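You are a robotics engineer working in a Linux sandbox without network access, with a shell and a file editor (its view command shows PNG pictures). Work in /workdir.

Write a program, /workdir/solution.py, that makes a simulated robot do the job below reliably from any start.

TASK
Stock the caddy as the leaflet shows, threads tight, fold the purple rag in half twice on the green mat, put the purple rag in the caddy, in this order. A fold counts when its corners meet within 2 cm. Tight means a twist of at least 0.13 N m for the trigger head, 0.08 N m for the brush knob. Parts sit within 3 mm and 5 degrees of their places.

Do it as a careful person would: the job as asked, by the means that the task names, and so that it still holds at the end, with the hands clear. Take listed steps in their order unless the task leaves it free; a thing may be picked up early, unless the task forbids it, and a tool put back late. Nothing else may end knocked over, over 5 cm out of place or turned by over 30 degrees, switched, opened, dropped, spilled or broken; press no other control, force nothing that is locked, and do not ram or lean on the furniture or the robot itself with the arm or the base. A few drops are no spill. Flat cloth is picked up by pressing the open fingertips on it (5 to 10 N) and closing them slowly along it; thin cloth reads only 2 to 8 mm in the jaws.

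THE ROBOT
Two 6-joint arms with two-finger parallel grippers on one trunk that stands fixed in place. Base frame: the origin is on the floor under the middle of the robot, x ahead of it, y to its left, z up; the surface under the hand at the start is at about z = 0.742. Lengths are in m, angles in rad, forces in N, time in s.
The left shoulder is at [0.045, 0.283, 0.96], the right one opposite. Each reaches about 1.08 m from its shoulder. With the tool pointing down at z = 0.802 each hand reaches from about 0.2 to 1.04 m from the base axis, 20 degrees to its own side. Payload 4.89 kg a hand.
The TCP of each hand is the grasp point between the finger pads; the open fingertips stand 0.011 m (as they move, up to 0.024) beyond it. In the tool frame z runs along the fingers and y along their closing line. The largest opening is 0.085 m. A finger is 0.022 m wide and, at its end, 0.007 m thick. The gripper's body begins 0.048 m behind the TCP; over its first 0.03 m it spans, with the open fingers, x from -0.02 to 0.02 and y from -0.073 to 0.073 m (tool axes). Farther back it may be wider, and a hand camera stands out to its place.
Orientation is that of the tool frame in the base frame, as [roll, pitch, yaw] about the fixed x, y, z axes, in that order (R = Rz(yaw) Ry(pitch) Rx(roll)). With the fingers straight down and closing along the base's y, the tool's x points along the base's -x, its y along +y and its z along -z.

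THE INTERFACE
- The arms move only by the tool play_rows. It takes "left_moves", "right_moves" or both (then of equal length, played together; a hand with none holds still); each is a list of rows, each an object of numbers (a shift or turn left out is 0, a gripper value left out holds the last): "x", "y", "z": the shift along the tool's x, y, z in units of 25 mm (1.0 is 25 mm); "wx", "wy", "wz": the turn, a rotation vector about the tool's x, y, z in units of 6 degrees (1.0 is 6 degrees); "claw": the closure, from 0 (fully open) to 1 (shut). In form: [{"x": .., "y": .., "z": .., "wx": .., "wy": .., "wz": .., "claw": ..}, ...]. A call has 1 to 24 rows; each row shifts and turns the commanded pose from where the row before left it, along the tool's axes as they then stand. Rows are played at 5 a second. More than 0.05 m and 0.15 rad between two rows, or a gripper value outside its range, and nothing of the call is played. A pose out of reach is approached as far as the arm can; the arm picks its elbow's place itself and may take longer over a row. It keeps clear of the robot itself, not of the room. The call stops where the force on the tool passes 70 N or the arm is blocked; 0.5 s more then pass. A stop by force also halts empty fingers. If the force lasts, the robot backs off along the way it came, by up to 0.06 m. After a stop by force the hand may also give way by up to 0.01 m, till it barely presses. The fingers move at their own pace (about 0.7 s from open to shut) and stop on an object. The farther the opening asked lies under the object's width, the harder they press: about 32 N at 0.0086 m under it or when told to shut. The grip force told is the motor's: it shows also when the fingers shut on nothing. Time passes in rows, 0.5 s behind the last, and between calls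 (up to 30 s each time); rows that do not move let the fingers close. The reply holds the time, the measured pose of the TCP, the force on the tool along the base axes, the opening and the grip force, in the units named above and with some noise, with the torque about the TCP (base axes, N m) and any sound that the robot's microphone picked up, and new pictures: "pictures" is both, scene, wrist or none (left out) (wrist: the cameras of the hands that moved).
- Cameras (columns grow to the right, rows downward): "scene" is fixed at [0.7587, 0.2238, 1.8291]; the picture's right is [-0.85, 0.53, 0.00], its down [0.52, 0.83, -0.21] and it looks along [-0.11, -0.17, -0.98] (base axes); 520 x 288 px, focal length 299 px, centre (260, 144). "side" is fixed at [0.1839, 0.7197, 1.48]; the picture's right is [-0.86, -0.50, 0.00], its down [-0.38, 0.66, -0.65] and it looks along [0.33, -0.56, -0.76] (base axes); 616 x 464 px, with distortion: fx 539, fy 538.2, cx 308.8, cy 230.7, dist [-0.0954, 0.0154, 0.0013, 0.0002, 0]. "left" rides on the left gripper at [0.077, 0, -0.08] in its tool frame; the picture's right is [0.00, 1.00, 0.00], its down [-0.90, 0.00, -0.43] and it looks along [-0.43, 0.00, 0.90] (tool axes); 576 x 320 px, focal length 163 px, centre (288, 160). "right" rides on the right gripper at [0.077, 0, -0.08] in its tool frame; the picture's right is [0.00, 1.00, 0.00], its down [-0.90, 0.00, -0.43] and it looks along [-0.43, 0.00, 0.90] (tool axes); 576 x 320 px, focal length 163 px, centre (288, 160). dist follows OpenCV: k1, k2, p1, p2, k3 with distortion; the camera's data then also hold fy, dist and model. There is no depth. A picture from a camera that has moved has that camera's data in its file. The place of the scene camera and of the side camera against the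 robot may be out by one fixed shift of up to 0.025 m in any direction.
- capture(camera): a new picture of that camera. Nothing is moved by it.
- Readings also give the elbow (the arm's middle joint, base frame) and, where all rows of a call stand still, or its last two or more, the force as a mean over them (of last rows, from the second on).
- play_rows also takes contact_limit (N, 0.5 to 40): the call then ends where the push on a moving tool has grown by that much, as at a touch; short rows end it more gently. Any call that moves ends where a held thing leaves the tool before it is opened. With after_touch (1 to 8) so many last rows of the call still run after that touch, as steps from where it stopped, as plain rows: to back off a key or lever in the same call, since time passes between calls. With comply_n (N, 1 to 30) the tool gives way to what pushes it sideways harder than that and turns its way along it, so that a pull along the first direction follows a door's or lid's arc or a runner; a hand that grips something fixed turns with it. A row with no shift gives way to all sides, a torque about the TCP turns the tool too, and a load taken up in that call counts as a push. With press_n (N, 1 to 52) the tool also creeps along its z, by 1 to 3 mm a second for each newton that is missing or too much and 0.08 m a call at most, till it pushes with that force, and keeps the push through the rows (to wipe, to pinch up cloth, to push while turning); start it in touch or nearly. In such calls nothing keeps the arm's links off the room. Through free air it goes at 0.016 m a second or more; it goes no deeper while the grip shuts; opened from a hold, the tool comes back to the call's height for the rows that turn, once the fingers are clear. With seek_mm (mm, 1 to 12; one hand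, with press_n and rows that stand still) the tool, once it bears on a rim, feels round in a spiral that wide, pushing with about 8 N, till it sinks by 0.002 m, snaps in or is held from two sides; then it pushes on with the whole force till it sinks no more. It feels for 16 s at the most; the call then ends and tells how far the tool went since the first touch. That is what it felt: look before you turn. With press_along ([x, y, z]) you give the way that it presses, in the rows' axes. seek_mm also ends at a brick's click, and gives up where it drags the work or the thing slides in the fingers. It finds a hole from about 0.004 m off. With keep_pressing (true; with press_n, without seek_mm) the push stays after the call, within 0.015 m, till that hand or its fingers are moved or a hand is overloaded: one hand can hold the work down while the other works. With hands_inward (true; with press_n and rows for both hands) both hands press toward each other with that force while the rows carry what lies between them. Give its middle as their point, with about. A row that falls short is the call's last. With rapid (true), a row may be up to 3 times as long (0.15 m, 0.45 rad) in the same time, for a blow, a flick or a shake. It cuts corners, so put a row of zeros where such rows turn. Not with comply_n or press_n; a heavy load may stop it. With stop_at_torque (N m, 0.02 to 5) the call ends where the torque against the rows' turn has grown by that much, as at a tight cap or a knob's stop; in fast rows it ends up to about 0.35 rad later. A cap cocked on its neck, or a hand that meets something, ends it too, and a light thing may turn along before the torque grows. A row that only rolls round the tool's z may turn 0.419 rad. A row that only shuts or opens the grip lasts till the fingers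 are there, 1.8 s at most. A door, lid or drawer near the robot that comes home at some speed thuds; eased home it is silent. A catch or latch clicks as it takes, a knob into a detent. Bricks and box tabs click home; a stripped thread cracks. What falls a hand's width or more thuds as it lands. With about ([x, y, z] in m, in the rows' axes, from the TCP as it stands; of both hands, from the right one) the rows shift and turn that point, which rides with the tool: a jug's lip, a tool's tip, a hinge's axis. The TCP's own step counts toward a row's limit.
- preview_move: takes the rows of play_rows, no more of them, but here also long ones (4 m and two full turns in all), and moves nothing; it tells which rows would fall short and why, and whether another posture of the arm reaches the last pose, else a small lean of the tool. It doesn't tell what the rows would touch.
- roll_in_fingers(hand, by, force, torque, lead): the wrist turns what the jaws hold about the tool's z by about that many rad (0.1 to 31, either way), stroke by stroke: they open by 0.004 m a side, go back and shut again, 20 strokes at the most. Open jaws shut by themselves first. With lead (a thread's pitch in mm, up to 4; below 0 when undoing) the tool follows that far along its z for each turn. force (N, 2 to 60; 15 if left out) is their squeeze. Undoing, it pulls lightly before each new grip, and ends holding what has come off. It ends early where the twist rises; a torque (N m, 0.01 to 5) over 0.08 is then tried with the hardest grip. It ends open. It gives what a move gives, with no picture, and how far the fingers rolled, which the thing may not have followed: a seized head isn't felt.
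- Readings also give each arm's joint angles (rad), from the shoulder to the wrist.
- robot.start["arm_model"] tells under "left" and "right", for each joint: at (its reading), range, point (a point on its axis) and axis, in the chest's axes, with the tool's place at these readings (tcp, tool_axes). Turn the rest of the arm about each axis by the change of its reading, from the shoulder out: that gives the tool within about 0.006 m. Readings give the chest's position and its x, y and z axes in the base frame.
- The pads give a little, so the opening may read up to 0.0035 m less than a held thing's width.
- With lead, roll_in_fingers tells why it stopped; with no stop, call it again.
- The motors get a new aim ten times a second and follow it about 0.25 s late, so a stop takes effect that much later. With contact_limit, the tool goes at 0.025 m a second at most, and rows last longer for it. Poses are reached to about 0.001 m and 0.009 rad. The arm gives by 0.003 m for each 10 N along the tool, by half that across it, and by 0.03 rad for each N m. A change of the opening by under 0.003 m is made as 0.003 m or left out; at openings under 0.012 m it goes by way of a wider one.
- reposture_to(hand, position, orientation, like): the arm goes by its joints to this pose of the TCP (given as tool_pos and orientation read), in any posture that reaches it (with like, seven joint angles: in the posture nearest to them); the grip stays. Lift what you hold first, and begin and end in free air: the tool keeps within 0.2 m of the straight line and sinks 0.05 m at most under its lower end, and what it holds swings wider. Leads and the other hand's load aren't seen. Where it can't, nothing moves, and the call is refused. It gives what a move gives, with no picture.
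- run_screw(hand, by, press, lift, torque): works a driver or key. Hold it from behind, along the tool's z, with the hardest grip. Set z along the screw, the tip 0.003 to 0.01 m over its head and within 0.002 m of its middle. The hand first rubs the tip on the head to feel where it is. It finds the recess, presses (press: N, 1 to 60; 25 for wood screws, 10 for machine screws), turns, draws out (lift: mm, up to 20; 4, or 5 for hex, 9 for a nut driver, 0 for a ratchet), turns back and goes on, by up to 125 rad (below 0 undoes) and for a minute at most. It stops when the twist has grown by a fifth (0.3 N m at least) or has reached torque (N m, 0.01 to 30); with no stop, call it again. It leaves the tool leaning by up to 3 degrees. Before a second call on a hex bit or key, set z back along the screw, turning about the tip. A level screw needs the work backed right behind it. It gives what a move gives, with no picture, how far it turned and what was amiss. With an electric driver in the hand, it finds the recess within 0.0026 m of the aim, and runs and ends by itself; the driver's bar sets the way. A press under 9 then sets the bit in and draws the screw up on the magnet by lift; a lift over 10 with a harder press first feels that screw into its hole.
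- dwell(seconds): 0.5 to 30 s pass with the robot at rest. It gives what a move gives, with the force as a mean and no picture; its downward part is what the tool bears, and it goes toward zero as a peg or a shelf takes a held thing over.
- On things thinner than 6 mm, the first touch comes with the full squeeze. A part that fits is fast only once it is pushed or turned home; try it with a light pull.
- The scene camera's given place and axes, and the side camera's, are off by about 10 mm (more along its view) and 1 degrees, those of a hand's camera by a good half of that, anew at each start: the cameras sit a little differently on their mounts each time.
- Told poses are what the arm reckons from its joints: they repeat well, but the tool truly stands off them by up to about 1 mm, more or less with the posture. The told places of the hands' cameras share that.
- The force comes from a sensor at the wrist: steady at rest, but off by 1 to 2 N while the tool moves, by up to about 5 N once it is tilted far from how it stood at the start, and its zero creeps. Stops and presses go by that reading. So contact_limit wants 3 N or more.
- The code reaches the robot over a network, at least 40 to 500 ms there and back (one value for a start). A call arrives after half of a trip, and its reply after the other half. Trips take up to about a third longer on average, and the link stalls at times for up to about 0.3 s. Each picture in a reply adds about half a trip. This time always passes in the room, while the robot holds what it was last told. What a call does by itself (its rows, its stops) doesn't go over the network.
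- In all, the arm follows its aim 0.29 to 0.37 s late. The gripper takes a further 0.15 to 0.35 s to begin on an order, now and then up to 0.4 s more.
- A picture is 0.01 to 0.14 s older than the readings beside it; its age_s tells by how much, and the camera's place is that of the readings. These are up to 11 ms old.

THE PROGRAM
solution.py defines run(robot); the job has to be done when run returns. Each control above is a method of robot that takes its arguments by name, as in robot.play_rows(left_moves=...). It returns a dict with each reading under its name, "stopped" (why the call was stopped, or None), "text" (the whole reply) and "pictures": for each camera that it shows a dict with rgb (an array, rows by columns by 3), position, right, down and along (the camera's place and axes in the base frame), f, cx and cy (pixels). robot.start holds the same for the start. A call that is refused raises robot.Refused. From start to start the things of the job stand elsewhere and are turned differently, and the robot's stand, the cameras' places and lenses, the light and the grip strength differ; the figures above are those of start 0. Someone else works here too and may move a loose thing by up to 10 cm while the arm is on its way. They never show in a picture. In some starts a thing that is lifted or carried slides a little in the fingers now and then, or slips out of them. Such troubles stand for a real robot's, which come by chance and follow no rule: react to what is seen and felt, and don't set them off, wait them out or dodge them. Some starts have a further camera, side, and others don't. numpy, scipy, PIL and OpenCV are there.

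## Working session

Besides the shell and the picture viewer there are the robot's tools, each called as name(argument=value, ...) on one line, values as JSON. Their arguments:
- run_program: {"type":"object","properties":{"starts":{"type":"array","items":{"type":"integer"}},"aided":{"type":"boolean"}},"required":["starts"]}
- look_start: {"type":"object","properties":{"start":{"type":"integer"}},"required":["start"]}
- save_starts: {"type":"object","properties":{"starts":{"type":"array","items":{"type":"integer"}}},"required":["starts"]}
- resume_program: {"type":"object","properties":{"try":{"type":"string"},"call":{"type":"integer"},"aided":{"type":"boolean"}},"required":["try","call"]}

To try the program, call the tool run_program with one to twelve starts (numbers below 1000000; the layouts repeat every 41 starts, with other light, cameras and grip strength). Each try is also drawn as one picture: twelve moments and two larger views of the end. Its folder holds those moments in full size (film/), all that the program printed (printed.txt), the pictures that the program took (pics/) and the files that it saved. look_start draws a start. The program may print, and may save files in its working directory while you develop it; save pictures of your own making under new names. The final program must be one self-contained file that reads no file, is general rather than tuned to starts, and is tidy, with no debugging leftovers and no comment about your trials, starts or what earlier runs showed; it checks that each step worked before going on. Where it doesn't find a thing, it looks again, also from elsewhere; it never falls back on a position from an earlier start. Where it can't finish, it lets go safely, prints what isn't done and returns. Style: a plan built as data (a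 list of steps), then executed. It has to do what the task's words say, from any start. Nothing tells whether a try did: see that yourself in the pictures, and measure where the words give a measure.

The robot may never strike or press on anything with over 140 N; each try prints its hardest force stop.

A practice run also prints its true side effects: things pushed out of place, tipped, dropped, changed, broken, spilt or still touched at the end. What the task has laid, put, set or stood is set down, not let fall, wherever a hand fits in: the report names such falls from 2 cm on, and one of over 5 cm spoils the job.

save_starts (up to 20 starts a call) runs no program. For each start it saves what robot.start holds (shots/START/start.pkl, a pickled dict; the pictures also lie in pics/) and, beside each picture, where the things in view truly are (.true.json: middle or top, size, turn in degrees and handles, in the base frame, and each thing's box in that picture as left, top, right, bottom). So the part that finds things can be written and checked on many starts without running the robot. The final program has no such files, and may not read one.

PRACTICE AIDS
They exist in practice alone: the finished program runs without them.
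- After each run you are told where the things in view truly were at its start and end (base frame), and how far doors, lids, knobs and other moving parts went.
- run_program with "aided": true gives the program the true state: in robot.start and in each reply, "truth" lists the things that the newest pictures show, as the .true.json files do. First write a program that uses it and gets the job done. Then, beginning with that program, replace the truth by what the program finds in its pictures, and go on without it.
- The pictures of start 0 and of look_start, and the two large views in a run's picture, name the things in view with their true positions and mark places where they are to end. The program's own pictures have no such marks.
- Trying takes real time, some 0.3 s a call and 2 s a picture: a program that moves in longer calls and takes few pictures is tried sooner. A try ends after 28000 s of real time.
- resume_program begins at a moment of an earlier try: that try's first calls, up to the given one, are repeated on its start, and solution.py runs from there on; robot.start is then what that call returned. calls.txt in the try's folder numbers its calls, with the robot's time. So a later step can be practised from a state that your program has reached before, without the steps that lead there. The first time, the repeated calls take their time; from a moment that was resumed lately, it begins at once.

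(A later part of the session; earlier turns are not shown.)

run_program(starts=[169,180,183,177,186,182,189,194,197,184,173,166], aided=true)

```text
start 169: the program ran to its end; ended at 1340 s after 512 calls; force stops 0; side effects: ck rag is still touched; picture: runs/026_start169/film.png
truly, at the start (base frame, m): square bottle middle [0.822, -0.472, 0.806], turned 113.0 degrees; dip tube middle [0.65, 0.3, 0.814], turned -90.0 degrees; seat brush middle [0.788, -0.351, 0.765], turned 158.0 degrees; roller handle middle [0.847, 0.196, 0.818], turned -89.0 degrees; lint roll middle [0.704, -0.45, 0.78], turned 83.0 degrees; roll cover middle [0.679, -0.285, 0.78], turned 37.0 degrees; trigger head middle [0.737, 0.3, 0.783], turned 0.0 degrees; brush knob middle [0.617, -0.114, 0.755], turned 151.0 degrees; purple rag middle [0.799, -0.168, 0.761], its own corners [[0.771, -0.162, 0.744], [0.736, -0.249, 0.78], [0.765, -0.275, 0.744], [0.914, -0.141, 0.744]], 37% lying open; green mat top [0.75, -0.11, 0.742], turned 90.0 degrees; caddy top [0.646, 0.044, 0.747], turned 90.0 degrees; caddy middle [0.688, 0.044, 0.766], turned -90.0 degrees
truly, at the end (base frame, m): square bottle middle [0.786, 0.109, 0.811], turned 88.0 degrees; dip tube middle [0.786, 0.109, 0.819], turned -88.0 degrees; seat brush middle [0.786, 0.038, 0.77], turned 89.0 degrees; roller handle middle [0.785, -0.028, 0.823], turned -85.0 degrees; lint roll middle [0.785, -0.027, 0.865], turned 124.0 degrees; roll cover middle [0.791, -0.033, 0.928], turned 64.0 degrees; trigger head middle [0.804, 0.111, 0.894], turned -173.0 degrees; brush knob middle [0.786, 0.038, 0.794], turned -157.0 degrees; purple rag middle [0.605, -0.363, 0.746], its own corners [[0.519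, -0.29, 0.705], [0.65, -0.481, 0.743], [0.757, -0.292, 0.754], [0.575, -0.45, 0.744]], 40% lying open; green mat top [0.75, -0.11, 0.742], turned 90.0 degrees; caddy top [0.643, 0.044, 0.747], turned 90.0 degrees; red lead middle [0.669, -0.644, 0.743]; red plug middle [0.784, -0.621, 0.747], turned 90.0 degrees; red plug middle [0.784, -0.667, 0.747], turned 90.0 degrees; blue lead middle [0.669, -0.736, 0.743]; blue plug middle [0.784, -0.713, 0.747], turned 90.0 degrees
spread the rag on the mat: the rag doesn't lie flat
spread the rag on the mat: the rag doesn't lie flat
spread the rag on the mat: the left hand didn't get hold of the rag
erform(body, gestures, 1, 2)
    ~~~~~~~^^^^^^^^^^^^^^^^^^^^^^
  File "solution.py", line 1898, in perform
    if not body.move({gesture.arm: gesture.poses[first:last] for gesture in gestures}, step=step):
           ~~~~~~~~~^^^^^^^^^^^^^^^^^^^^^^^^^^^^^^^^^^^^^^^^^^^^^^^^^^^^^^^^^^^^^^^^^^^^^^^^^^^^^
  File "solution.py", line 372, in move
    return self.play({arm: arm.rows(way[1:]) for arm, way in poses.items()}, **options)
           ~~~~~~~~~^^^^^^^^^^^^^^^^^^^^^^^^^^^^^^^^^^^^^^^^^^^^^^^^^^^^^^^^^^^^^^^^^^^
  File "solution.py", line 352, in play
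    stopped = self.call("play_rows", **moves, **options)["stopped"]
              ~~~~~~~~~^^^^^^^^^^^^^^^^^^^^^^^^^^^^^^^^^
  File "solution.py", line 2302, in logged
    if time.time()-D.t0>CAP or D.calls>2500: raise RuntimeError('dev cap')
                                             ^^^^^^^^^^^^^^^^^^^^^^^^^^^^^
RuntimeError: dev cap

start 180: the program ran to its end; ended at 1407 s after 582 calls; force stops 0; side effects: ck rag is still touched; picture: runs/026_start180/film.png
truly, at the start (base frame, m): square bottle middle [0.628, -0.122, 0.806], turned -9.0 degrees; dip tube middle [0.65, 0.35, 0.814], turned -90.0 degrees; seat brush middle [0.604, -0.201, 0.765], turned -106.0 degrees; roller handle middle [0.945, 0.038, 0.818], turned 55.0 degrees; lint roll middle [0.814, -0.346, 0.78], turned -13.0 degrees; roll cover middle [0.655, -0.286, 0.78], turned 77.0 degrees; trigger head middle [0.941, 0.275, 0.775], turned 122.0 degrees; brush knob middle [0.863, -0.411, 0.755], turned -161.0 degrees; purple rag middle [0.807, -0.129, 0.758], its own corners [[0.774, -0.117, 0.744], [0.744, -0.207, 0.782], [0.772, -0.243, 0.744], [0.927, -0.079, 0.744]], 41% lying open; green mat top [0.75, -0.06, 0.742], turned 90.0 degrees; caddy top [0.693, 0.185, 0.747], turned 90.0 degrees; red plug middle [0.784, -0.571, 0.747], turned 90.0 degrees; red lead middle [0.669, -0.594, 0.743]; caddy middle [0.735, 0.185, 0.766], turned -90.0 degrees; torch middle [0.974, -0.6, 0.883], turned -90.0 degrees; red plug middle [0.784, -0.617, 0.747], turned 90.0 degrees
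truly, at the end (base frame, m): square bottle middle [0.84, 0.252, 0.811], turned -2.0 degrees; dip tube middle [0.84, 0.252, 0.819], turned -109.0 degrees; seat brush middle [0.84, 0.181, 0.77], turned 89.0 degrees; roller handle middle [0.84, 0.116, 0.823], turned 51.0 degrees; lint roll middle [0.841, 0.116, 0.865], turned -12.0 degrees; roll cover middle [0.841, 0.117, 0.867], turned 120.0 degrees; trigger head middle [0.84, 0.27, 0.894], turned -90.0 degrees; brush knob middle [0.84, 0.181, 0.794], turned 168.0 degrees; purple rag middle [0.799, -0.144, 0.754], its own corners [[0.681, -0.171, 0.743], [0.895, -0.3, 0.751], [0.868, -0.01, 0.762], [0.853, -0.003, 0.752]], 55% lying open; green mat top [0.75, -0.06, 0.742], turned 90.0 degrees; caddy top [0.697, 0.186, 0.747], turned 90.0 degrees; red plug middle [0.784, -0.571, 0.747], turned 90.0 degrees; chair kit leaflet middle [1.102, -0.039, 0.873], turned -85.0 degrees; torch middle [0.974, -0.6, 0.883], turned -90.0 degrees; red plug middle [0.784, -0.617, 0.747], turned 90.0 degrees; caddy middle [0.739, 0.186, 0.766], turned -90.0 degrees
truly, parts that move: light switch rocker turns from -7 (shut) to 7 (open) degrees: 7 at the start, 7 to 7 on the way, 7 at the end
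spread the rag on the mat: the right hand didn't get hold of the rag
spread the rag on the mat: the left hand didn't get hold of the rag
spread the rag on the mat: the left hand didn't get hold of the rag
fold the rag the second time: the corners don't meet
fold the rag the second time: the rag no longer lies ready
fold the rag the first time: the rag no longer lies ready
solution.py", line 1909, in pinch
    arm.move(goal.raised(-0.008), step=0.004, contact_limit=4)
    ~~~~~~~~^^^^^^^^^^^^^^^^^^^^^^^^^^^^^^^^^^^^^^^^^^^^^^^^^^
  File "solution.py", line 298, in move
    return self.body.move({self: poses}, **options)
           ~~~~~~~~~~~~~~^^^^^^^^^^^^^^^^^^^^^^^^^^
  File "solution.py", line 372, in move
    return self.play({arm: arm.rows(way[1:]) for arm, way in poses.items()}, **options)
           ~~~~~~~~~^^^^^^^^^^^^^^^^^^^^^^^^^^^^^^^^^^^^^^^^^^^^^^^^^^^^^^^^^^^^^^^^^^^
  File "solution.py", line 352, in play
    stopped = self.call("play_rows", **moves, **options)["stopped"]
              ~~~~~~~~~^^^^^^^^^^^^^^^^^^^^^^^^^^^^^^^^^
  File "solution.py", line 2302, in logged
    if time.time()-D.t0>CAP or D.calls>2500: raise RuntimeError('dev cap')
                                             ^^^^^^^^^^^^^^^^^^^^^^^^^^^^^
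RuntimeError: dev cap

start 183: the program ran to its end; ended at 1392 s after 524 calls; force stops 0; side effects: ck head on the floor; ck tube is still touched; ck rag is still touched; picture: runs/026_start183/film.png
truly, at the start (base frame, m): square bottle middle [0.703, -0.358, 0.806], turned -12.0 degrees; dip tube middle [0.65, 0.4, 0.814], turned -90.0 degrees; seat brush middle [0.816, -0.356, 0.765], turned 85.0 degrees; roller handle middle [0.868, 0.263, 0.818], turned -178.0 degrees; lint roll middle [0.661, -0.135, 0.78], turned 178.0 degrees; roll cover middle [0.74, -0.244, 0.78], turned -16.0 degrees; trigger head middle [0.89, 0.07, 0.775], turned 5.0 degrees; brush knob middle [0.634, -0.021, 0.755], turned -13.0 degrees; purple rag middle [0.799, -0.068, 0.761], its own corners [[0.771, -0.062, 0.744], [0.736, -0.149, 0.78], [0.765, -0.175, 0.744], [0.914, -0.041, 0.744]], 37% lying open; green mat top [0.75, -0.01, 0.742], turned 90.0 degrees; caddy top [0.724, 0.254, 0.747], turned -4.0 degrees; caddy middle [0.721, 0.212, 0.766], turned 176.0 degrees; red lead middle [0.669, -0.544, 0.743]; vent cap middle [0.625, 0.555, 0.753], turned -90.0 degrees; red plug middle [0.784, -0.521, 0.747], turned 90.0 degrees
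truly, at the end (base frame, m): square bottle middle [0.78, 0.108, 0.809], turned -4.0 degrees; dip tube middle [0.78, 0.108, 0.816], turned -114.0 degrees; seat brush middle [0.815, -0.377, 0.765], turned 96.0 degrees; roller handle middle [0.868, 0.263, 0.818], turned -178.0 degrees; lint roll middle [0.661, -0.135, 0.78], turned 178.0 degrees; roll cover middle [0.711, -0.359, 0.765], turned 140.0 degrees; trigger head middle [-0.389, -0.09, 0.015], turned 126.0 degrees; brush knob middle [0.634, -0.021, 0.755], turned -13.0 degrees; purple rag middle [0.866, -0.29, 0.753], its own corners [[0.876, -0.481, 0.745], [0.725, -0.293, 0.744], [0.894, -0.122, 0.744], [0.78, -0.3, 0.744]], 52% lying open; green mat top [0.75, -0.01, 0.742], turned 90.0 degrees; caddy top [0.724, 0.254, 0.747], turned -4.0 degrees; red plug middle [0.784, -0.521, 0.747], turned 90.0 degrees; red plug middle [0.784, -0.567, 0.747], turned 90.0 degrees; torch middle [0.974, -0.55, 0.883], turned -90.0 degrees; blue plug middle [0.784, -0.613, 0.747], turned 90.0 degrees; radio middle [0.974, -0.64, 0.89], turned -90.0 degrees
screw on the trigger head: the trigger head doesn't come within reach of its place
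screw on the trigger head: the trigger head doesn't come within reach of its place
screw on the trigger head: the trigger head slipped from the left hand
screw on the trigger head: the trigger head doesn't come within reach of its place
spread the rag on the mat: the right hand didn't get hold of the rag
spread the rag on the mat: the left hand didn't get hold of the rag
spread the rag on the mat: the rag doesn't lie flat
)
    ~~~~~~~^^^^^^^^^^^^^^^^^^^^^^^^
  File "solution.py", line 1924, in release
    body.move({arm: [arm.kin.pulled_in(arm.pose.shifted(-0.05 * arm.pose.axis))] for arm in arms}, step=0.015)
    ~~~~~~~~~^^^^^^^^^^^^^^^^^^^^^^^^^^^^^^^^^^^^^^^^^^^^^^^^^^^^^^^^^^^^^^^^^^^^^^^^^^^^^^^^^^^^^^^^^^^^^^^^^
  File "solution.py", line 372, in move
    return self.play({arm: arm.rows(way[1:]) for arm, way in poses.items()}, **options)
           ~~~~~~~~~^^^^^^^^^^^^^^^^^^^^^^^^^^^^^^^^^^^^^^^^^^^^^^^^^^^^^^^^^^^^^^^^^^^
  File "solution.py", line 352, in play
    stopped = self.call("play_rows", **moves, **options)["stopped"]
              ~~~~~~~~~^^^^^^^^^^^^^^^^^^^^^^^^^^^^^^^^^
  File "solution.py", line 2302, in logged
    if time.time()-D.t0>CAP or D.calls>2500: raise RuntimeError('dev cap')
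                                             ^^^^^^^^^^^^^^^^^^^^^^^^^^^^^
RuntimeError: dev cap

start 177: the program ran to its end; ended at 1390 s after 492 calls; force stops 0; side effects: ck rag is still touched; picture: runs/026_start177/film.png
truly, at the start (base frame, m): square bottle middle [0.653, -0.154, 0.806], turned 74.0 degrees; dip tube middle [0.45, 0.45, 0.814], turned -90.0 degrees; seat brush middle [0.542, -0.276, 0.765], turned 25.0 degrees; roller handle middle [0.637, 0.2, 0.818], turned -11.0 degrees; lint roll middle [0.405, -0.098, 0.78], turned -6.0 degrees; roll cover middle [0.679, -0.339, 0.78], turned -125.0 degrees; trigger head middle [0.648, 0.312, 0.775], turned -67.0 degrees; brush knob middle [0.615, -0.275, 0.755], turned 101.0 degrees; purple rag middle [0.599, -0.018, 0.761], its own corners [[0.571, -0.012, 0.744], [0.536, -0.099, 0.78], [0.565, -0.125, 0.744], [0.714, 0.009, 0.744]], 37% lying open; green mat top [0.55, 0.04, 0.742], turned 90.0 degrees; caddy top [0.477, 0.291, 0.747], turned 6.0 degrees; caddy middle [0.481, 0.249, 0.766], turned -174.0 degrees; chair kit leaflet middle [0.9, 0.171, 0.873], turned -97.0 degrees; waste tank middle [0.66, 0.58, 0.79], turned -90.0 degrees; red plug middle [0.584, -0.471, 0.747], turned 90.0 degrees; torch middle [0.774, -0.5, 0.883], turned -90.0 degrees
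truly, at the end (base frame, m): square bottle middle [0.557, 0.155, 0.811], turned 94.0 degrees; dip tube middle [0.557, 0.154, 0.819], turned -110.0 degrees; seat brush middle [0.486, 0.148, 0.77], turned 5.0 degrees; roller handle middle [0.422, 0.141, 0.823], turned -71.0 degrees; lint roll middle [0.421, 0.141, 0.865], turned 11.0 degrees; roll cover middle [0.422, 0.142, 0.867], turned -49.0 degrees; trigger head middle [0.574, 0.155, 0.894], turned -178.0 degrees; brush knob middle [0.486, 0.148, 0.794], turned 157.0 degrees; purple rag middle [0.404, 0.305, 1.019], its own corners [[0.402, 0.338, 1.079], [0.404, 0.337, 1.086], [0.403, 0.352, 1.106], [0.407, 0.349, 1.071]], 13% lying open; green mat top [0.55, 0.04, 0.742], turned 90.0 degrees; caddy top [0.476, 0.29, 0.747], turned 6.0 degrees; blue lead middle [0.469, -0.586, 0.743]; red lead middle [0.469, -0.494, 0.743]; yellow lead middle [0.469, -0.678, 0.743]; caddy middle [0.481, 0.248, 0.766], turned -174.0 degrees; blue plug middle [0.584, -0.563, 0.747], turned 90.0 degrees
truly, parts that move: light switch rocker turns from -7 (shut) to 7 (open) degrees: 7 at the start, 7 to 7 on the way, 7 at the end
spread the rag on the mat: the right hand didn't get hold of the rag
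spread the rag on the mat: the right hand didn't get hold of the rag
fold the rag the first time: the left hand didn't get hold of the rag
fold the rag the first time: the rag no longer lies ready
ile "solution.py", line 2339, in run
    try: main_run(robot)
         ~~~~~~~~^^^^^^^
  File "solution.py", line 2257, in run
    left_over = carry_out(bench, PLAN)
  File "solution.py", line 2336, in carry_out
    return left+main_carry(bench,plan[9:])
                ~~~~~~~~~~^^^^^^^^^^^^^^^^
  File "solution.py", line 2244, in carry_out
    step.do(bench)
    ~~~~~~~^^^^^^^
  File "solution.py", line 2204, in do
    if bench.caddy_moved(arm.look()):
                         ~~~~~~~~^^
  File "solution.py", line 268, in look
    return View(self.body.call("capture", camera=self.side)["pictures"][self.side], self)
                ~~~~~~~~~~~~~~^^^^^^^^^^^^^^^^^^^^^^^^^^^^^
  File "solution.py", line 2302, in logged
    if time.time()-D.t0>CAP or D.calls>2500: raise RuntimeError('dev cap')
                                             ^^^^^^^^^^^^^^^^^^^^^^^^^^^^^
RuntimeError: dev cap

start 186: the program ran to its end; ended at 1569 s after 610 calls; force stops 0; side effects: none; picture: runs/026_start186/film.png
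truly, at the start (base frame, m): square bottle middle [0.534, -0.231, 0.806], turned 107.0 degrees; dip tube middle [0.55, 0.5, 0.814], turned -90.0 degrees; seat brush middle [0.743, -0.267, 0.765], turned -177.0 degrees; roller handle middle [0.952, 0.567, 0.76], turned 98.0 degrees; lint roll middle [0.695, -0.341, 0.78], turned -89.0 degrees; roll cover middle [0.627, -0.288, 0.78], turned -121.0 degrees; trigger head middle [0.729, 0.564, 0.755], turned 177.0 degrees; brush knob middle [0.562, 0.067, 0.755], turned -99.0 degrees; purple rag middle [0.685, -0.008, 0.759], its own corners [[0.651, 0.009, 0.744], [0.609, -0.072, 0.782], [0.65, -0.122, 0.744], [0.815, 0.034, 0.744]], 41% lying open; green mat top [0.65, 0.09, 0.742], turned 90.0 degrees; caddy top [0.643, 0.32, 0.747], turned 66.0 degrees; caddy middle [0.681, 0.303, 0.766], turned -114.0 degrees; red plug middle [0.684, -0.421, 0.747], turned 90.0 degrees; torch middle [0.874, -0.45, 0.883], turned -90.0 degrees; red lead middle [0.569, -0.444, 0.743]; red plug middle [0.684, -0.467, 0.747], turned 90.0 degrees
truly, at the end (base frame, m): square bottle middle [0.796, 0.323, 0.811], turned 154.0 degrees; dip tube middle [0.796, 0.323, 0.819], turned -152.0 degrees; seat brush middle [0.766, 0.259, 0.77], turned -116.0 degrees; roller handle middle [0.739, 0.199, 0.823], turned 140.0 degrees; lint roll middle [0.739, 0.199, 0.865], turned -51.0 degrees; roll cover middle [0.739, 0.199, 0.867], turned -101.0 degrees; trigger head middle [0.804, 0.339, 0.894], turned -117.0 degrees; brush knob middle [0.766, 0.259, 0.794], turned -31.0 degrees; purple rag middle [0.69, -0.004, 0.757], its own corners [[0.651, 0.009, 0.744], [0.635, -0.086, 0.773], [0.658, -0.127, 0.744], [0.847, 0.06, 0.744]], 46%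 lying open; green mat top [0.65, 0.09, 0.742], turned 90.0 degrees; caddy top [0.638, 0.323, 0.747], turned 65.0 degrees; caddy middle [0.677, 0.305, 0.766], turned -115.0 degrees; chair kit leaflet middle [1.009, 0.19, 0.873], turned -90.0 degrees; torch middle [0.874, -0.45, 0.883], turned -90.0 degrees; red plug middle [0.684, -0.421, 0.747], turned 90.0 degrees; red plug middle [0.684, -0.467, 0.747], turned 90.0 degrees
screw on the trigger head: the trigger head slipped from the left hand
screw on the trigger head: the trigger head slipped from the left hand
put in the brush: the brush slipped from the right hand
put in the brush: the brush slipped from the right hand
spread the rag on the mat: the right hand didn't get hold of the rag
spread the rag on the mat: the right hand didn't get hold of the rag
spread the rag on the mat: the right hand didn't get hold of the rag
spread the rag on the mat: the right hand didn't get hold of the rag
        ~~~~~~~~~~^^^^^^^^^^^^^^^^
  File "solution.py", line 2244, in carry_out
    step.do(bench)
    ~~~~~~~^^^^^^^
  File "solution.py", line 2002, in do
    self.lay_out(bench, gestures, place.R[:, 1])
    ~~~~~~~~~~~~^^^^^^^^^^^^^^^^^^^^^^^^^^^^^^^^
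  File "solution.py", line 2031, in lay_out
    pinch(body, gestures, 0.035)
    ~~~~~^^^^^^^^^^^^^^^^^^^^^^^
  File "solution.py", line 1906, in pinch
    body.play({arm: [{"claw": claw}] for arm in goals})
    ~~~~~~~~~^^^^^^^^^^^^^^^^^^^^^^^^^^^^^^^^^^^^^^^^^^
  File "solution.py", line 352, in play
    stopped = self.call("play_rows", **moves, **options)["stopped"]
              ~~~~~~~~~^^^^^^^^^^^^^^^^^^^^^^^^^^^^^^^^^
  File "solution.py", line 2302, in logged
    if time.time()-D.t0>CAP or D.calls>2500: raise RuntimeError('dev cap')
                                             ^^^^^^^^^^^^^^^^^^^^^^^^^^^^^
RuntimeError: dev cap

start 182: the program ran to its end; ended at 1259 s after 484 calls; force stops 0; side effects: ck rag is still touched; picture: runs/026_start182/film.png
truly, at the start (base frame, m): square bottle middle [0.437, 0.043, 0.806], turned 91.0 degrees; dip tube middle [0.45, 0.45, 0.814], turned -90.0 degrees; seat brush middle [0.654, -0.283, 0.765], turned 85.0 degrees; roller handle middle [0.805, 0.21, 0.795], turned -54.0 degrees; lint roll middle [0.408, -0.257, 0.78], turned 75.0 degrees; roll cover middle [0.618, -0.21, 0.78], turned -117.0 degrees; trigger head middle [0.515, 0.467, 0.783], turned -178.0 degrees; brush knob middle [0.537, -0.287, 0.755], turned -29.0 degrees; purple rag middle [0.599, -0.018, 0.761], its own corners [[0.571, -0.012, 0.744], [0.536, -0.099, 0.78], [0.565, -0.125, 0.744], [0.714, 0.009, 0.744]], 37% lying open; green mat top [0.55, 0.04, 0.742], turned 90.0 degrees; caddy top [0.559, 0.277, 0.747], turned -66.0 degrees; caddy middle [0.521, 0.26, 0.766], turned 114.0 degrees; chair kit leaflet middle [0.91, 0.128, 0.873], turned -95.0 degrees; waste tank middle [0.66, 0.58, 0.79], turned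 -90.0 degrees; tank lid middle [0.535, 0.58, 0.756], turned -90.0 degrees; brush nozzle middle [0.645, 0.665, 0.791], turned 0.0 degrees
truly, at the end (base frame, m): square bottle middle [0.459, 0.161, 0.811], turned 112.0 degrees; dip tube middle [0.459, 0.16, 0.819], turned -85.0 degrees; seat brush middle [0.43, 0.226, 0.77], turned -68.0 degrees; roller handle middle [0.405, 0.286, 0.823], turned 6.0 degrees; lint roll middle [0.405, 0.285, 0.865], turned 110.0 degrees; roll cover middle [0.404, 0.284, 0.867], turned -70.0 degrees; trigger head middle [0.465, 0.144, 0.894], turned 113.0 degrees; brush knob middle [0.43, 0.226, 0.794], turned -39.0 degrees; purple rag middle [0.575, -0.107, 0.765], its own corners [[0.6, 0.031, 0.845], [0.615, -0.244, 0.828], [0.469, -0.252, 0.744], [0.453, 0.027, 0.744]], 64% lying open; green mat top [0.55, 0.04, 0.742], turned 90.0 degrees; caddy top [0.564, 0.278, 0.747], turned -67.0 degrees; red plug middle [0.584, -0.471, 0.747], turned 90.0 degrees; caddy middle [0.525, 0.261, 0.766], turned 113.0 degrees; red plug middle [0.584, -0.517, 0.747], turned 90.0 degrees; red lead middle [0.469, -0.494, 0.743]; torch middle [0.774, -0.5, 0.883], turned -90.0 degrees
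spread the rag on the mat: the right hand didn't get hold of the rag
spread the rag on the mat: the rag doesn't lie flat
lution.py", line 2244, in carry_out
    step.do(bench)
    ~~~~~~~^^^^^^^
  File "solution.py", line 2135, in do
    for gesture, drag in zip(gestures, self.dragged(bench, rag, toward, sides)):
                                       ~~~~~~~~~~~~^^^^^^^^^^^^^^^^^^^^^^^^^^^
  File "solution.py", line 2115, in dragged
    now, across, drags = rag_outline(bench, [arm.look() for arm in sides], LAYER * self.number), np.cross(UP, toward), []
                                             ~~~~~~~~^^
  File "solution.py", line 268, in look
    return View(self.body.call("capture", camera=self.side)["pictures"][self.side], self)
                ~~~~~~~~~~~~~~^^^^^^^^^^^^^^^^^^^^^^^^^^^^^
  File "solution.py", line 2302, in logged
    if time.time()-D.t0>CAP or D.calls>2500: raise RuntimeError('dev cap')
                                             ^^^^^^^^^^^^^^^^^^^^^^^^^^^^^
RuntimeError: dev cap

start 189: the program ran to its end; ended at 1463 s after 573 calls; force stops 0; side effects: ck rag is still touched; picture: runs/026_start189/film.png
truly, at the start (base frame, m): square bottle middle [0.787, -0.279, 0.806], turned 59.0 degrees; dip tube middle [0.6, 0.4, 0.814], turned -90.0 degrees; seat brush middle [0.587, -0.287, 0.765], turned -66.0 degrees; roller handle middle [0.954, 0.126, 0.796], turned 161.0 degrees; lint roll middle [0.547, -0.153, 0.78], turned -103.0 degrees; roll cover middle [0.635, -0.149, 0.78], turned -95.0 degrees; trigger head middle [0.673, 0.462, 0.755], turned 114.0 degrees; brush knob middle [0.622, -0.384, 0.755], turned 5.0 degrees; purple rag middle [0.761, -0.089, 0.758], its own corners [[0.727, -0.084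, 0.744], [0.708, -0.19, 0.759], [0.748, -0.208, 0.744], [0.86, -0.049, 0.744]], 42% lying open; green mat top [0.7, -0.01, 0.742], turned 90.0 degrees; caddy top [0.706, 0.247, 0.747], turned 13.0 degrees; caddy middle [0.716, 0.206, 0.766], turned -167.0 degrees; red plug middle [0.734, -0.521, 0.747], turned 90.0 degrees; red lead middle [0.619, -0.544, 0.743]
truly, at the end (base frame, m): square bottle middle [0.803, 0.121, 0.811], turned 101.0 degrees; dip tube middle [0.803, 0.12, 0.819], turned -98.0 degrees; seat brush middle [0.734, 0.104, 0.77], turned -168.0 degrees; roller handle middle [0.67, 0.091, 0.823], turned -119.0 degrees; lint roll middle [0.67, 0.09, 0.865], turned -74.0 degrees; roll cover middle [0.67, 0.091, 0.867], turned -59.0 degrees; trigger head middle [0.82, 0.124, 0.894], turned -168.0 degrees; brush knob middle [0.734, 0.104, 0.796], turned 101.0 degrees; purple rag middle [0.686, -0.192, 0.745], its own corners [[0.542, -0.053, 0.744], [0.537, -0.332, 0.744], [0.826, -0.33, 0.757], [0.818, -0.054, 0.758]], 100% lying open; green mat top [0.7, -0.01, 0.742], turned 90.0 degrees; caddy top [0.706, 0.245, 0.747], turned 13.0 degrees; red plug middle [0.734, -0.521, 0.747], turned 90.0 degrees; red plug middle [0.734, -0.567, 0.747], turned 90.0 degrees; torch middle [0.924, -0.55, 0.883], turned -90.0 degrees; chair kit leaflet middle [1.06, 0.074, 0.873], turned -93.0 degrees; caddy middle [0.716, 0.204, 0.766], turned -167.0 degrees
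truly, parts that move: light switch rocker turns from -7 (shut) to 7 (open) degrees: 7 at the start, 7 to 7 on the way, 7 at the end
put in the roller handle: the roller handle isn't at its place
put in the roller handle: the roller handle doesn't go into its place
spread the rag on the mat: the right hand didn't get hold of the rag
spread the rag on the mat: the right hand didn't get hold of the rag
solution.py", line 1909, in pinch
    arm.move(goal.raised(-0.008), step=0.004, contact_limit=4)
    ~~~~~~~~^^^^^^^^^^^^^^^^^^^^^^^^^^^^^^^^^^^^^^^^^^^^^^^^^^
  File "solution.py", line 298, in move
    return self.body.move({self: poses}, **options)
           ~~~~~~~~~~~~~~^^^^^^^^^^^^^^^^^^^^^^^^^^
  File "solution.py", line 372, in move
    return self.play({arm: arm.rows(way[1:]) for arm, way in poses.items()}, **options)
           ~~~~~~~~~^^^^^^^^^^^^^^^^^^^^^^^^^^^^^^^^^^^^^^^^^^^^^^^^^^^^^^^^^^^^^^^^^^^
  File "solution.py", line 352, in play
    stopped = self.call("play_rows", **moves, **options)["stopped"]
              ~~~~~~~~~^^^^^^^^^^^^^^^^^^^^^^^^^^^^^^^^^
  File "solution.py", line 2302, in logged
    if time.time()-D.t0>CAP or D.calls>2500: raise RuntimeError('dev cap')
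                                             ^^^^^^^^^^^^^^^^^^^^^^^^^^^^^
RuntimeError: dev cap

start 194: the program ran to its end; ended at 1232 s after 424 calls; force stops 0; side effects: none; picture: runs/026_start194/film.png
truly, at the start (base frame, m): square bottle middle [0.574, -0.131, 0.806], turned -172.0 degrees; dip tube middle [0.5, 0.5, 0.814], turned -90.0 degrees; seat brush middle [0.528, -0.262, 0.765], turned 133.0 degrees; roller handle middle [0.674, 0.521, 0.826], turned 47.0 degrees; lint roll middle [0.526, 0.11, 0.78], turned -124.0 degrees; roll cover middle [0.476, 0.012, 0.78], turned 76.0 degrees; trigger head middle [0.825, 0.536, 0.769], turned -170.0 degrees; brush knob middle [0.66, -0.146, 0.755], turned 169.0 degrees; purple rag middle [0.66, 0.008, 0.757], its own corners [[0.622, 0.022, 0.744], [0.606, -0.079, 0.767], [0.646, -0.117, 0.744], [0.803, 0.089, 0.745]], 46% lying open; green mat top [0.6, 0.09, 0.742], turned 90.0 degrees; caddy top [0.616, 0.354, 0.747], turned 6.0 degrees; waste tank middle [0.71, 0.63, 0.79], turned -90.0 degrees; tank lid middle [0.585, 0.63, 0.756], turned -90.0 degrees; caddy middle [0.621, 0.312, 0.766], turned -174.0 degrees; red plug middle [0.634, -0.421, 0.747], turned 90.0 degrees; vent cap middle [0.475, 0.655, 0.753], turned -90.0 degrees
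truly, at the end (base frame, m): square bottle middle [0.698, 0.219, 0.811], turned -175.0 degrees; dip tube middle [0.698, 0.219, 0.819], turned -113.0 degrees; seat brush middle [0.627, 0.211, 0.77], turned -175.0 degrees; roller handle middle [0.562, 0.204, 0.823], turned 23.0 degrees; lint roll middle [0.563, 0.203, 0.865], turned -104.0 degrees; roll cover middle [0.563, 0.203, 0.867], turned 95.0 degrees; trigger head middle [0.715, 0.221, 0.894], turned -173.0 degrees; brush knob middle [0.627, 0.211, 0.794], turned -110.0 degrees; purple rag middle [0.614, 0.367, 0.76], its own corners [[0.688, 0.421, 0.749], [0.679, 0.433, 0.771], [0.688, 0.429, 0.761], [0.689, 0.423, 0.753]], 24% lying open; green mat top [0.6, 0.09, 0.742], turned 90.0 degrees; caddy top [0.617, 0.354, 0.747], turned 6.0 degrees; vent cap middle [0.475, 0.655, 0.753], turned -90.0 degrees; blue lead middle [0.519, -0.536, 0.743]; yellow lead middle [0.519, -0.628, 0.743]; red lead middle [0.519, -0.444, 0.743]; foam filter middle [0.505, 0.745, 0.751], turned -90.0 degrees
truly, parts that move: light switch rocker turns from -7 (shut) to 7 (open) degrees: 7 at the start, 7 to 7 on the way, 7 at the end
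the job is done

start 197: the program ran to its end; ended at 1535 s after 654 calls; force stops 0; side effects: none; picture: runs/026_start197/film.png
truly, at the start (base frame, m): square bottle middle [0.785, -0.365, 0.806], turned -60.0 degrees; dip tube middle [0.6, 0.3, 0.814], turned -90.0 degrees; seat brush middle [0.576, -0.338, 0.765], turned 139.0 degrees; roller handle middle [0.878, 0.322, 0.818], turned 93.0 degrees; lint roll middle [0.858, -0.281, 0.78], turned 123.0 degrees; roll cover middle [0.591, -0.453, 0.78], turned -58.0 degrees; trigger head middle [0.723, 0.301, 0.784], turned -4.0 degrees; brush knob middle [0.742, -0.467, 0.755], turned -12.0 degrees; purple rag middle [0.738, -0.203, 0.757], its own corners [[0.709, -0.182, 0.744], [0.668, -0.272, 0.779], [0.688, -0.316, 0.744], [0.892, -0.154, 0.746]], 43% lying open; green mat top [0.7, -0.11, 0.742], turned 90.0 degrees; caddy top [0.692, 0.118, 0.747], turned 72.0 degrees; caddy middle [0.732, 0.105, 0.766], turned -108.0 degrees
truly, at the end (base frame, m): square bottle middle [0.848, 0.142, 0.811], turned 71.0 degrees; dip tube middle [0.847, 0.142, 0.819], turned -27.0 degrees; seat brush middle [0.544, -0.162, 0.76], turned -107.0 degrees; roller handle middle [0.878, 0.322, 0.818], turned 93.0 degrees; lint roll middle [0.858, -0.281, 0.78], turned 123.0 degrees; roll cover middle [0.567, -0.475, 0.78], turned -31.0 degrees; trigger head middle [0.865, 0.141, 0.894], turned 174.0 degrees; brush knob middle [0.553, -0.133, 0.76], turned -17.0 degrees; purple rag middle [0.598, -0.406, 0.755], its own corners [[0.701, -0.524, 0.747], [0.568, -0.416, 0.744], [0.484, -0.325, 0.74], [0.739, -0.357, 0.744]], 49% lying open; green mat top [0.7, -0.11, 0.742], turned 90.0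 degrees; caddy top [0.692, 0.121, 0.747], turned 73.0 degrees; caddy middle [0.732, 0.109, 0.766], turned -107.0 degrees; waste tank middle [0.81, 0.43, 0.79], turned -90.0 degrees; tank lid middle [0.685, 0.43, 0.756], turned -90.0 degrees; chair kit leaflet middle [1.027, -0.09, 0.873], turned -94.0 degrees; red lead middle [0.619, -0.644, 0.743]
truly, parts that move: light switch rocker turns from -7 (shut) to 7 (open) degrees: 7 at the start, 7 to 7 on the way, 7 at the end
screw on the brush knob: the brush knob doesn't go into its place
screw on the brush knob: the brush knob doesn't come within reach of its place
screw on the brush knob: the brush knob doesn't come within reach of its place
screw on the brush knob: the brush knob doesn't come within reach of its place
spread the rag on the mat: the rag doesn't lie flat
spread the rag on the mat: the rag doesn't lie flat
ile "solution.py", line 318, in travel
    self.body.travel({self: goal})
    ~~~~~~~~~~~~~~~~^^^^^^^^^^^^^^
  File "solution.py", line 375, in travel
    if not self.move({arm: arm.route(goal) for arm, goal in goals.items()}):
           ~~~~~~~~~^^^^^^^^^^^^^^^^^^^^^^^^^^^^^^^^^^^^^^^^^^^^^^^^^^^^^^^
  File "solution.py", line 372, in move
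    return self.play({arm: arm.rows(way[1:]) for arm, way in poses.items()}, **options)
           ~~~~~~~~~^^^^^^^^^^^^^^^^^^^^^^^^^^^^^^^^^^^^^^^^^^^^^^^^^^^^^^^^^^^^^^^^^^^
  File "solution.py", line 352, in play
    stopped = self.call("play_rows", **moves, **options)["stopped"]
              ~~~~~~~~~^^^^^^^^^^^^^^^^^^^^^^^^^^^^^^^^^
  File "solution.py", line 2302, in logged
    if time.time()-D.t0>CAP or D.calls>2500: raise RuntimeError('dev cap')
                                             ^^^^^^^^^^^^^^^^^^^^^^^^^^^^^
RuntimeError: dev cap

start 184: the program ran to its end; ended at 1267 s after 458 calls; force stops 0; side effects: none; picture: runs/026_start184/film.png
truly, at the start (base frame, m): square bottle middle [0.831, -0.186, 0.806], turned -16.0 degrees; dip tube middle [0.55, 0.45, 0.814], turned -90.0 degrees; seat brush middle [0.551, -0.33, 0.765], turned 39.0 degrees; roller handle middle [0.718, 0.521, 0.812], turned 30.0 degrees; lint roll middle [0.538, -0.196, 0.78], turned 28.0 degrees; roll cover middle [0.703, -0.221, 0.78], turned -173.0 degrees; trigger head middle [0.625, 0.516, 0.756], turned -173.0 degrees; brush knob middle [0.501, 0.009, 0.755], turned -32.0 degrees; purple rag middle [0.699, -0.018, 0.761], its own corners [[0.671, -0.012, 0.744], [0.636, -0.099, 0.78], [0.665, -0.125, 0.744], [0.814, 0.009, 0.744]], 37% lying open; green mat top [0.65, 0.04, 0.742], turned 90.0 degrees; caddy top [0.645, 0.219, 0.747], turned 93.0 degrees; caddy middle [0.687, 0.221, 0.766], turned -87.0 degrees; red plug middle [0.684, -0.471, 0.747], turned 90.0 degrees; red lead middle [0.569, -0.494, 0.743]; torch middle [0.874, -0.5, 0.883], turned -90.0 degrees; red plug middle [0.684, -0.517, 0.747], turned 90.0 degrees
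truly, at the end (base frame, m): square bottle middle [0.785, 0.292, 0.811], turned 1.0 degrees; dip tube middle [0.785, 0.292, 0.819], turned -105.0 degrees; seat brush middle [0.788, 0.221, 0.77], turned -88.0 degrees; roller handle middle [0.792, 0.156, 0.823], turned -63.0 degrees; lint roll middle [0.792, 0.156, 0.865], turned 49.0 degrees; roll cover middle [0.792, 0.156, 0.867], turned -170.0 degrees; trigger head middle [0.784, 0.31, 0.894], turned -88.0 degrees; brush knob middle [0.788, 0.221, 0.794], turned 79.0 degrees; purple rag middle [0.63, 0.213, 0.761], its own corners [[0.577, 0.268, 0.749], [0.577, 0.288, 0.766], [0.578, 0.29, 0.753], [0.574, 0.292, 0.749]], 26% lying open; green mat top [0.65, 0.04, 0.742], turned 90.0 degrees; caddy top [0.646, 0.219, 0.747], turned 93.0 degrees; vent cap middle [0.525, 0.605, 0.753], turned -90.0 degrees; blue lead middle [0.569, -0.586, 0.743]; red lead middle [0.569, -0.494, 0.743]; foam filter middle [0.555, 0.695, 0.751], turned -90.0 degrees; yellow lead middle [0.569, -0.678, 0.743]
truly, parts that move: light switch rocker turns from -7 (shut) to 7 (open) degrees: 7 at the start, 7 to 7 on the way, 7 at the end
spread the rag on the mat: the right hand didn't get hold of the rag
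the job is done

start 173: the program ran to its end; ended at 1417 s after 510 calls; force stops 0; side effects: ck rag is still touched; picture: runs/026_start173/film.png
truly, at the start (base frame, m): square bottle middle [0.633, -0.297, 0.806], turned 172.0 degrees; dip tube middle [0.65, 0.4, 0.814], turned -90.0 degrees; seat brush middle [0.652, -0.402, 0.765], turned -174.0 degrees; roller handle middle [0.711, 0.379, 0.826], turned -97.0 degrees; lint roll middle [0.869, -0.193, 0.78], turned -129.0 degrees; roll cover middle [0.716, -0.182, 0.78], turned -91.0 degrees; trigger head middle [0.915, 0.354, 0.775], turned -93.0 degrees; brush knob middle [0.83, -0.341, 0.755], turned 11.0 degrees; purple rag middle [0.773, -0.035, 0.76], its own corners [[0.745, -0.017, 0.744], [0.699, -0.1, 0.776], [0.722, -0.143, 0.744], [0.894, -0.044, 0.744]], 37% lying open; green mat top [0.75, -0.01, 0.742], turned 90.0 degrees; caddy top [0.693, 0.235, 0.747], turned 90.0 degrees; caddy middle [0.735, 0.235, 0.766], turned -90.0 degrees
truly, at the end (base frame, m): square bottle middle [0.835, 0.301, 0.811], turned 178.0 degrees; dip tube middle [0.836, 0.3, 0.819], turned -110.0 degrees; seat brush middle [0.835, 0.23, 0.77], turned -91.0 degrees; roller handle middle [0.835, 0.165, 0.823], turned -122.0 degrees; lint roll middle [0.835, 0.164, 0.865], turned -147.0 degrees; roll cover middle [0.836, 0.165, 0.867], turned -48.0 degrees; trigger head middle [0.837, 0.318, 0.894], turned -94.0 degrees; brush knob middle [0.835, 0.23, 0.794], turned 129.0 degrees; purple rag middle [0.577, -0.078, 1.004], its own corners [[0.579, 0.1, 0.988], [0.572, -0.067, 0.868], [0.577, -0.282, 1.044], [0.583, -0.09, 0.908]], 18% lying open; green mat top [0.75, -0.01, 0.742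], turned 90.0 degrees; caddy top [0.692, 0.235, 0.747], turned 90.0 degrees; caddy middle [0.734, 0.235, 0.766], turned -90.0 degrees; red lead middle [0.669, -0.544, 0.743]
screw on the brush knob: the brush knob slipped from the right hand
spread the rag on the mat: the right hand didn't get hold of the rag
spread the rag on the mat: the right hand didn't get hold of the rag
spread the rag on the mat: the right hand didn't get hold of the rag
spread the rag on the mat: the right hand didn't get hold of the rag

    perform(body, gestures, 5)
    ~~~~~~~^^^^^^^^^^^^^^^^^^^
  File "solution.py", line 1898, in perform
    if not body.move({gesture.arm: gesture.poses[first:last] for gesture in gestures}, step=step):
           ~~~~~~~~~^^^^^^^^^^^^^^^^^^^^^^^^^^^^^^^^^^^^^^^^^^^^^^^^^^^^^^^^^^^^^^^^^^^^^^^^^^^^^
  File "solution.py", line 372, in move
    return self.play({arm: arm.rows(way[1:]) for arm, way in poses.items()}, **options)
           ~~~~~~~~~^^^^^^^^^^^^^^^^^^^^^^^^^^^^^^^^^^^^^^^^^^^^^^^^^^^^^^^^^^^^^^^^^^^
  File "solution.py", line 352, in play
    stopped = self.call("play_rows", **moves, **options)["stopped"]
              ~~~~~~~~~^^^^^^^^^^^^^^^^^^^^^^^^^^^^^^^^^
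  File "solution.py", line 2302, in logged
    if time.time()-D.t0>CAP or D.calls>2500: raise RuntimeError('dev cap')
                                             ^^^^^^^^^^^^^^^^^^^^^^^^^^^^^
RuntimeError: dev cap

start 166: the program ran to its end; ended at 1354 s after 512 calls; force stops 0; side effects: ck rag is still touched; picture: runs/026_start166/film.png
truly, at the start (base frame, m): square bottle middle [0.469, -0.183, 0.806], turned -9.0 degrees; dip tube middle [0.5, 0.4, 0.814], turned -90.0 degrees; seat brush middle [0.641, -0.319, 0.765], turned 127.0 degrees; roller handle middle [0.663, 0.387, 0.826], turned -172.0 degrees; lint roll middle [0.461, -0.27, 0.78], turned 148.0 degrees; roll cover middle [0.741, -0.345, 0.78], turned 137.0 degrees; trigger head middle [0.812, 0.4, 0.756], turned 77.0 degrees; brush knob middle [0.563, -0.349, 0.755], turned 66.0 degrees; purple rag middle [0.624, -0.099, 0.758], its own corners [[0.598, -0.089, 0.744], [0.547, -0.166, 0.781], [0.577, -0.203, 0.744], [0.768, -0.041, 0.745]], 40% lying open; green mat top [0.6, -0.01, 0.742], turned 90.0 degrees; caddy top [0.555, 0.218, 0.747], turned 86.0 degrees; caddy middle [0.597, 0.215, 0.766], turned -94.0 degrees; torch middle [0.824, -0.55, 0.883], turned -90.0 degrees; red plug middle [0.634, -0.521, 0.747], turned 90.0 degrees; tank lid middle [0.585, 0.53, 0.756], turned -90.0 degrees; waste tank middle [0.71, 0.53, 0.79], turned -90.0 degrees
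truly, at the end (base frame, m): square bottle middle [0.7, 0.273, 0.811], turned -6.0 degrees; dip tube middle [0.701, 0.273, 0.819], turned -107.0 degrees; seat brush middle [0.695, 0.202, 0.77], turned -96.0 degrees; roller handle middle [0.69, 0.137, 0.823], turned 173.0 degrees; lint roll middle [0.69, 0.137, 0.865], turned -149.0 degrees; roll cover middle [0.691, 0.137, 0.867], turned -148.0 degrees; trigger head middle [0.703, 0.29, 0.894], turned -98.0 degrees; brush knob middle [0.695, 0.202, 0.794], turned 155.0 degrees; purple rag middle [0.663, -0.134, 0.745], its own corners [[0.522, -0.272, 0.744], [0.517, 0.004, 0.746], [0.787, 0.004, 0.744], [0.791, -0.265, 0.745]], 94% lying open; green mat top [0.6, -0.01, 0.742], turned 90.0 degrees; caddy top [0.553, 0.218, 0.747], turned 86.0 degrees; chair kit leaflet middle [0.95, 0.071, 0.873], turned -94.0 degrees; caddy middle [0.595, 0.215, 0.766], turned -94.0 degrees; red plug middle [0.634, -0.521, 0.747], turned 90.0 degrees; torch middle [0.824, -0.55, 0.883], turned -90.0 degrees; red plug middle [0.634, -0.567, 0.747], turned 90.0 degrees
fold the rag the second time: the corners don't meet
fold the rag the second time: the rag no longer lies ready
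fold the rag the first time: the rag no longer lies ready
spread the rag on the mat: the right hand didn't get hold of the rag
erform(body, gestures, 1, 7)
    ~~~~~~~^^^^^^^^^^^^^^^^^^^^^^
  File "solution.py", line 1898, in perform
    if not body.move({gesture.arm: gesture.poses[first:last] for gesture in gestures}, step=step):
           ~~~~~~~~~^^^^^^^^^^^^^^^^^^^^^^^^^^^^^^^^^^^^^^^^^^^^^^^^^^^^^^^^^^^^^^^^^^^^^^^^^^^^^
  File "solution.py", line 372, in move
    return self.play({arm: arm.rows(way[1:]) for arm, way in poses.items()}, **options)
           ~~~~~~~~~^^^^^^^^^^^^^^^^^^^^^^^^^^^^^^^^^^^^^^^^^^^^^^^^^^^^^^^^^^^^^^^^^^^
  File "solution.py", line 352, in play
    stopped = self.call("play_rows", **moves, **options)["stopped"]
              ~~~~~~~~~^^^^^^^^^^^^^^^^^^^^^^^^^^^^^^^^^
  File "solution.py", line 2302, in logged
    if time.time()-D.t0>CAP or D.calls>2500: raise RuntimeError('dev cap')
                                             ^^^^^^^^^^^^^^^^^^^^^^^^^^^^^
RuntimeError: dev cap
```

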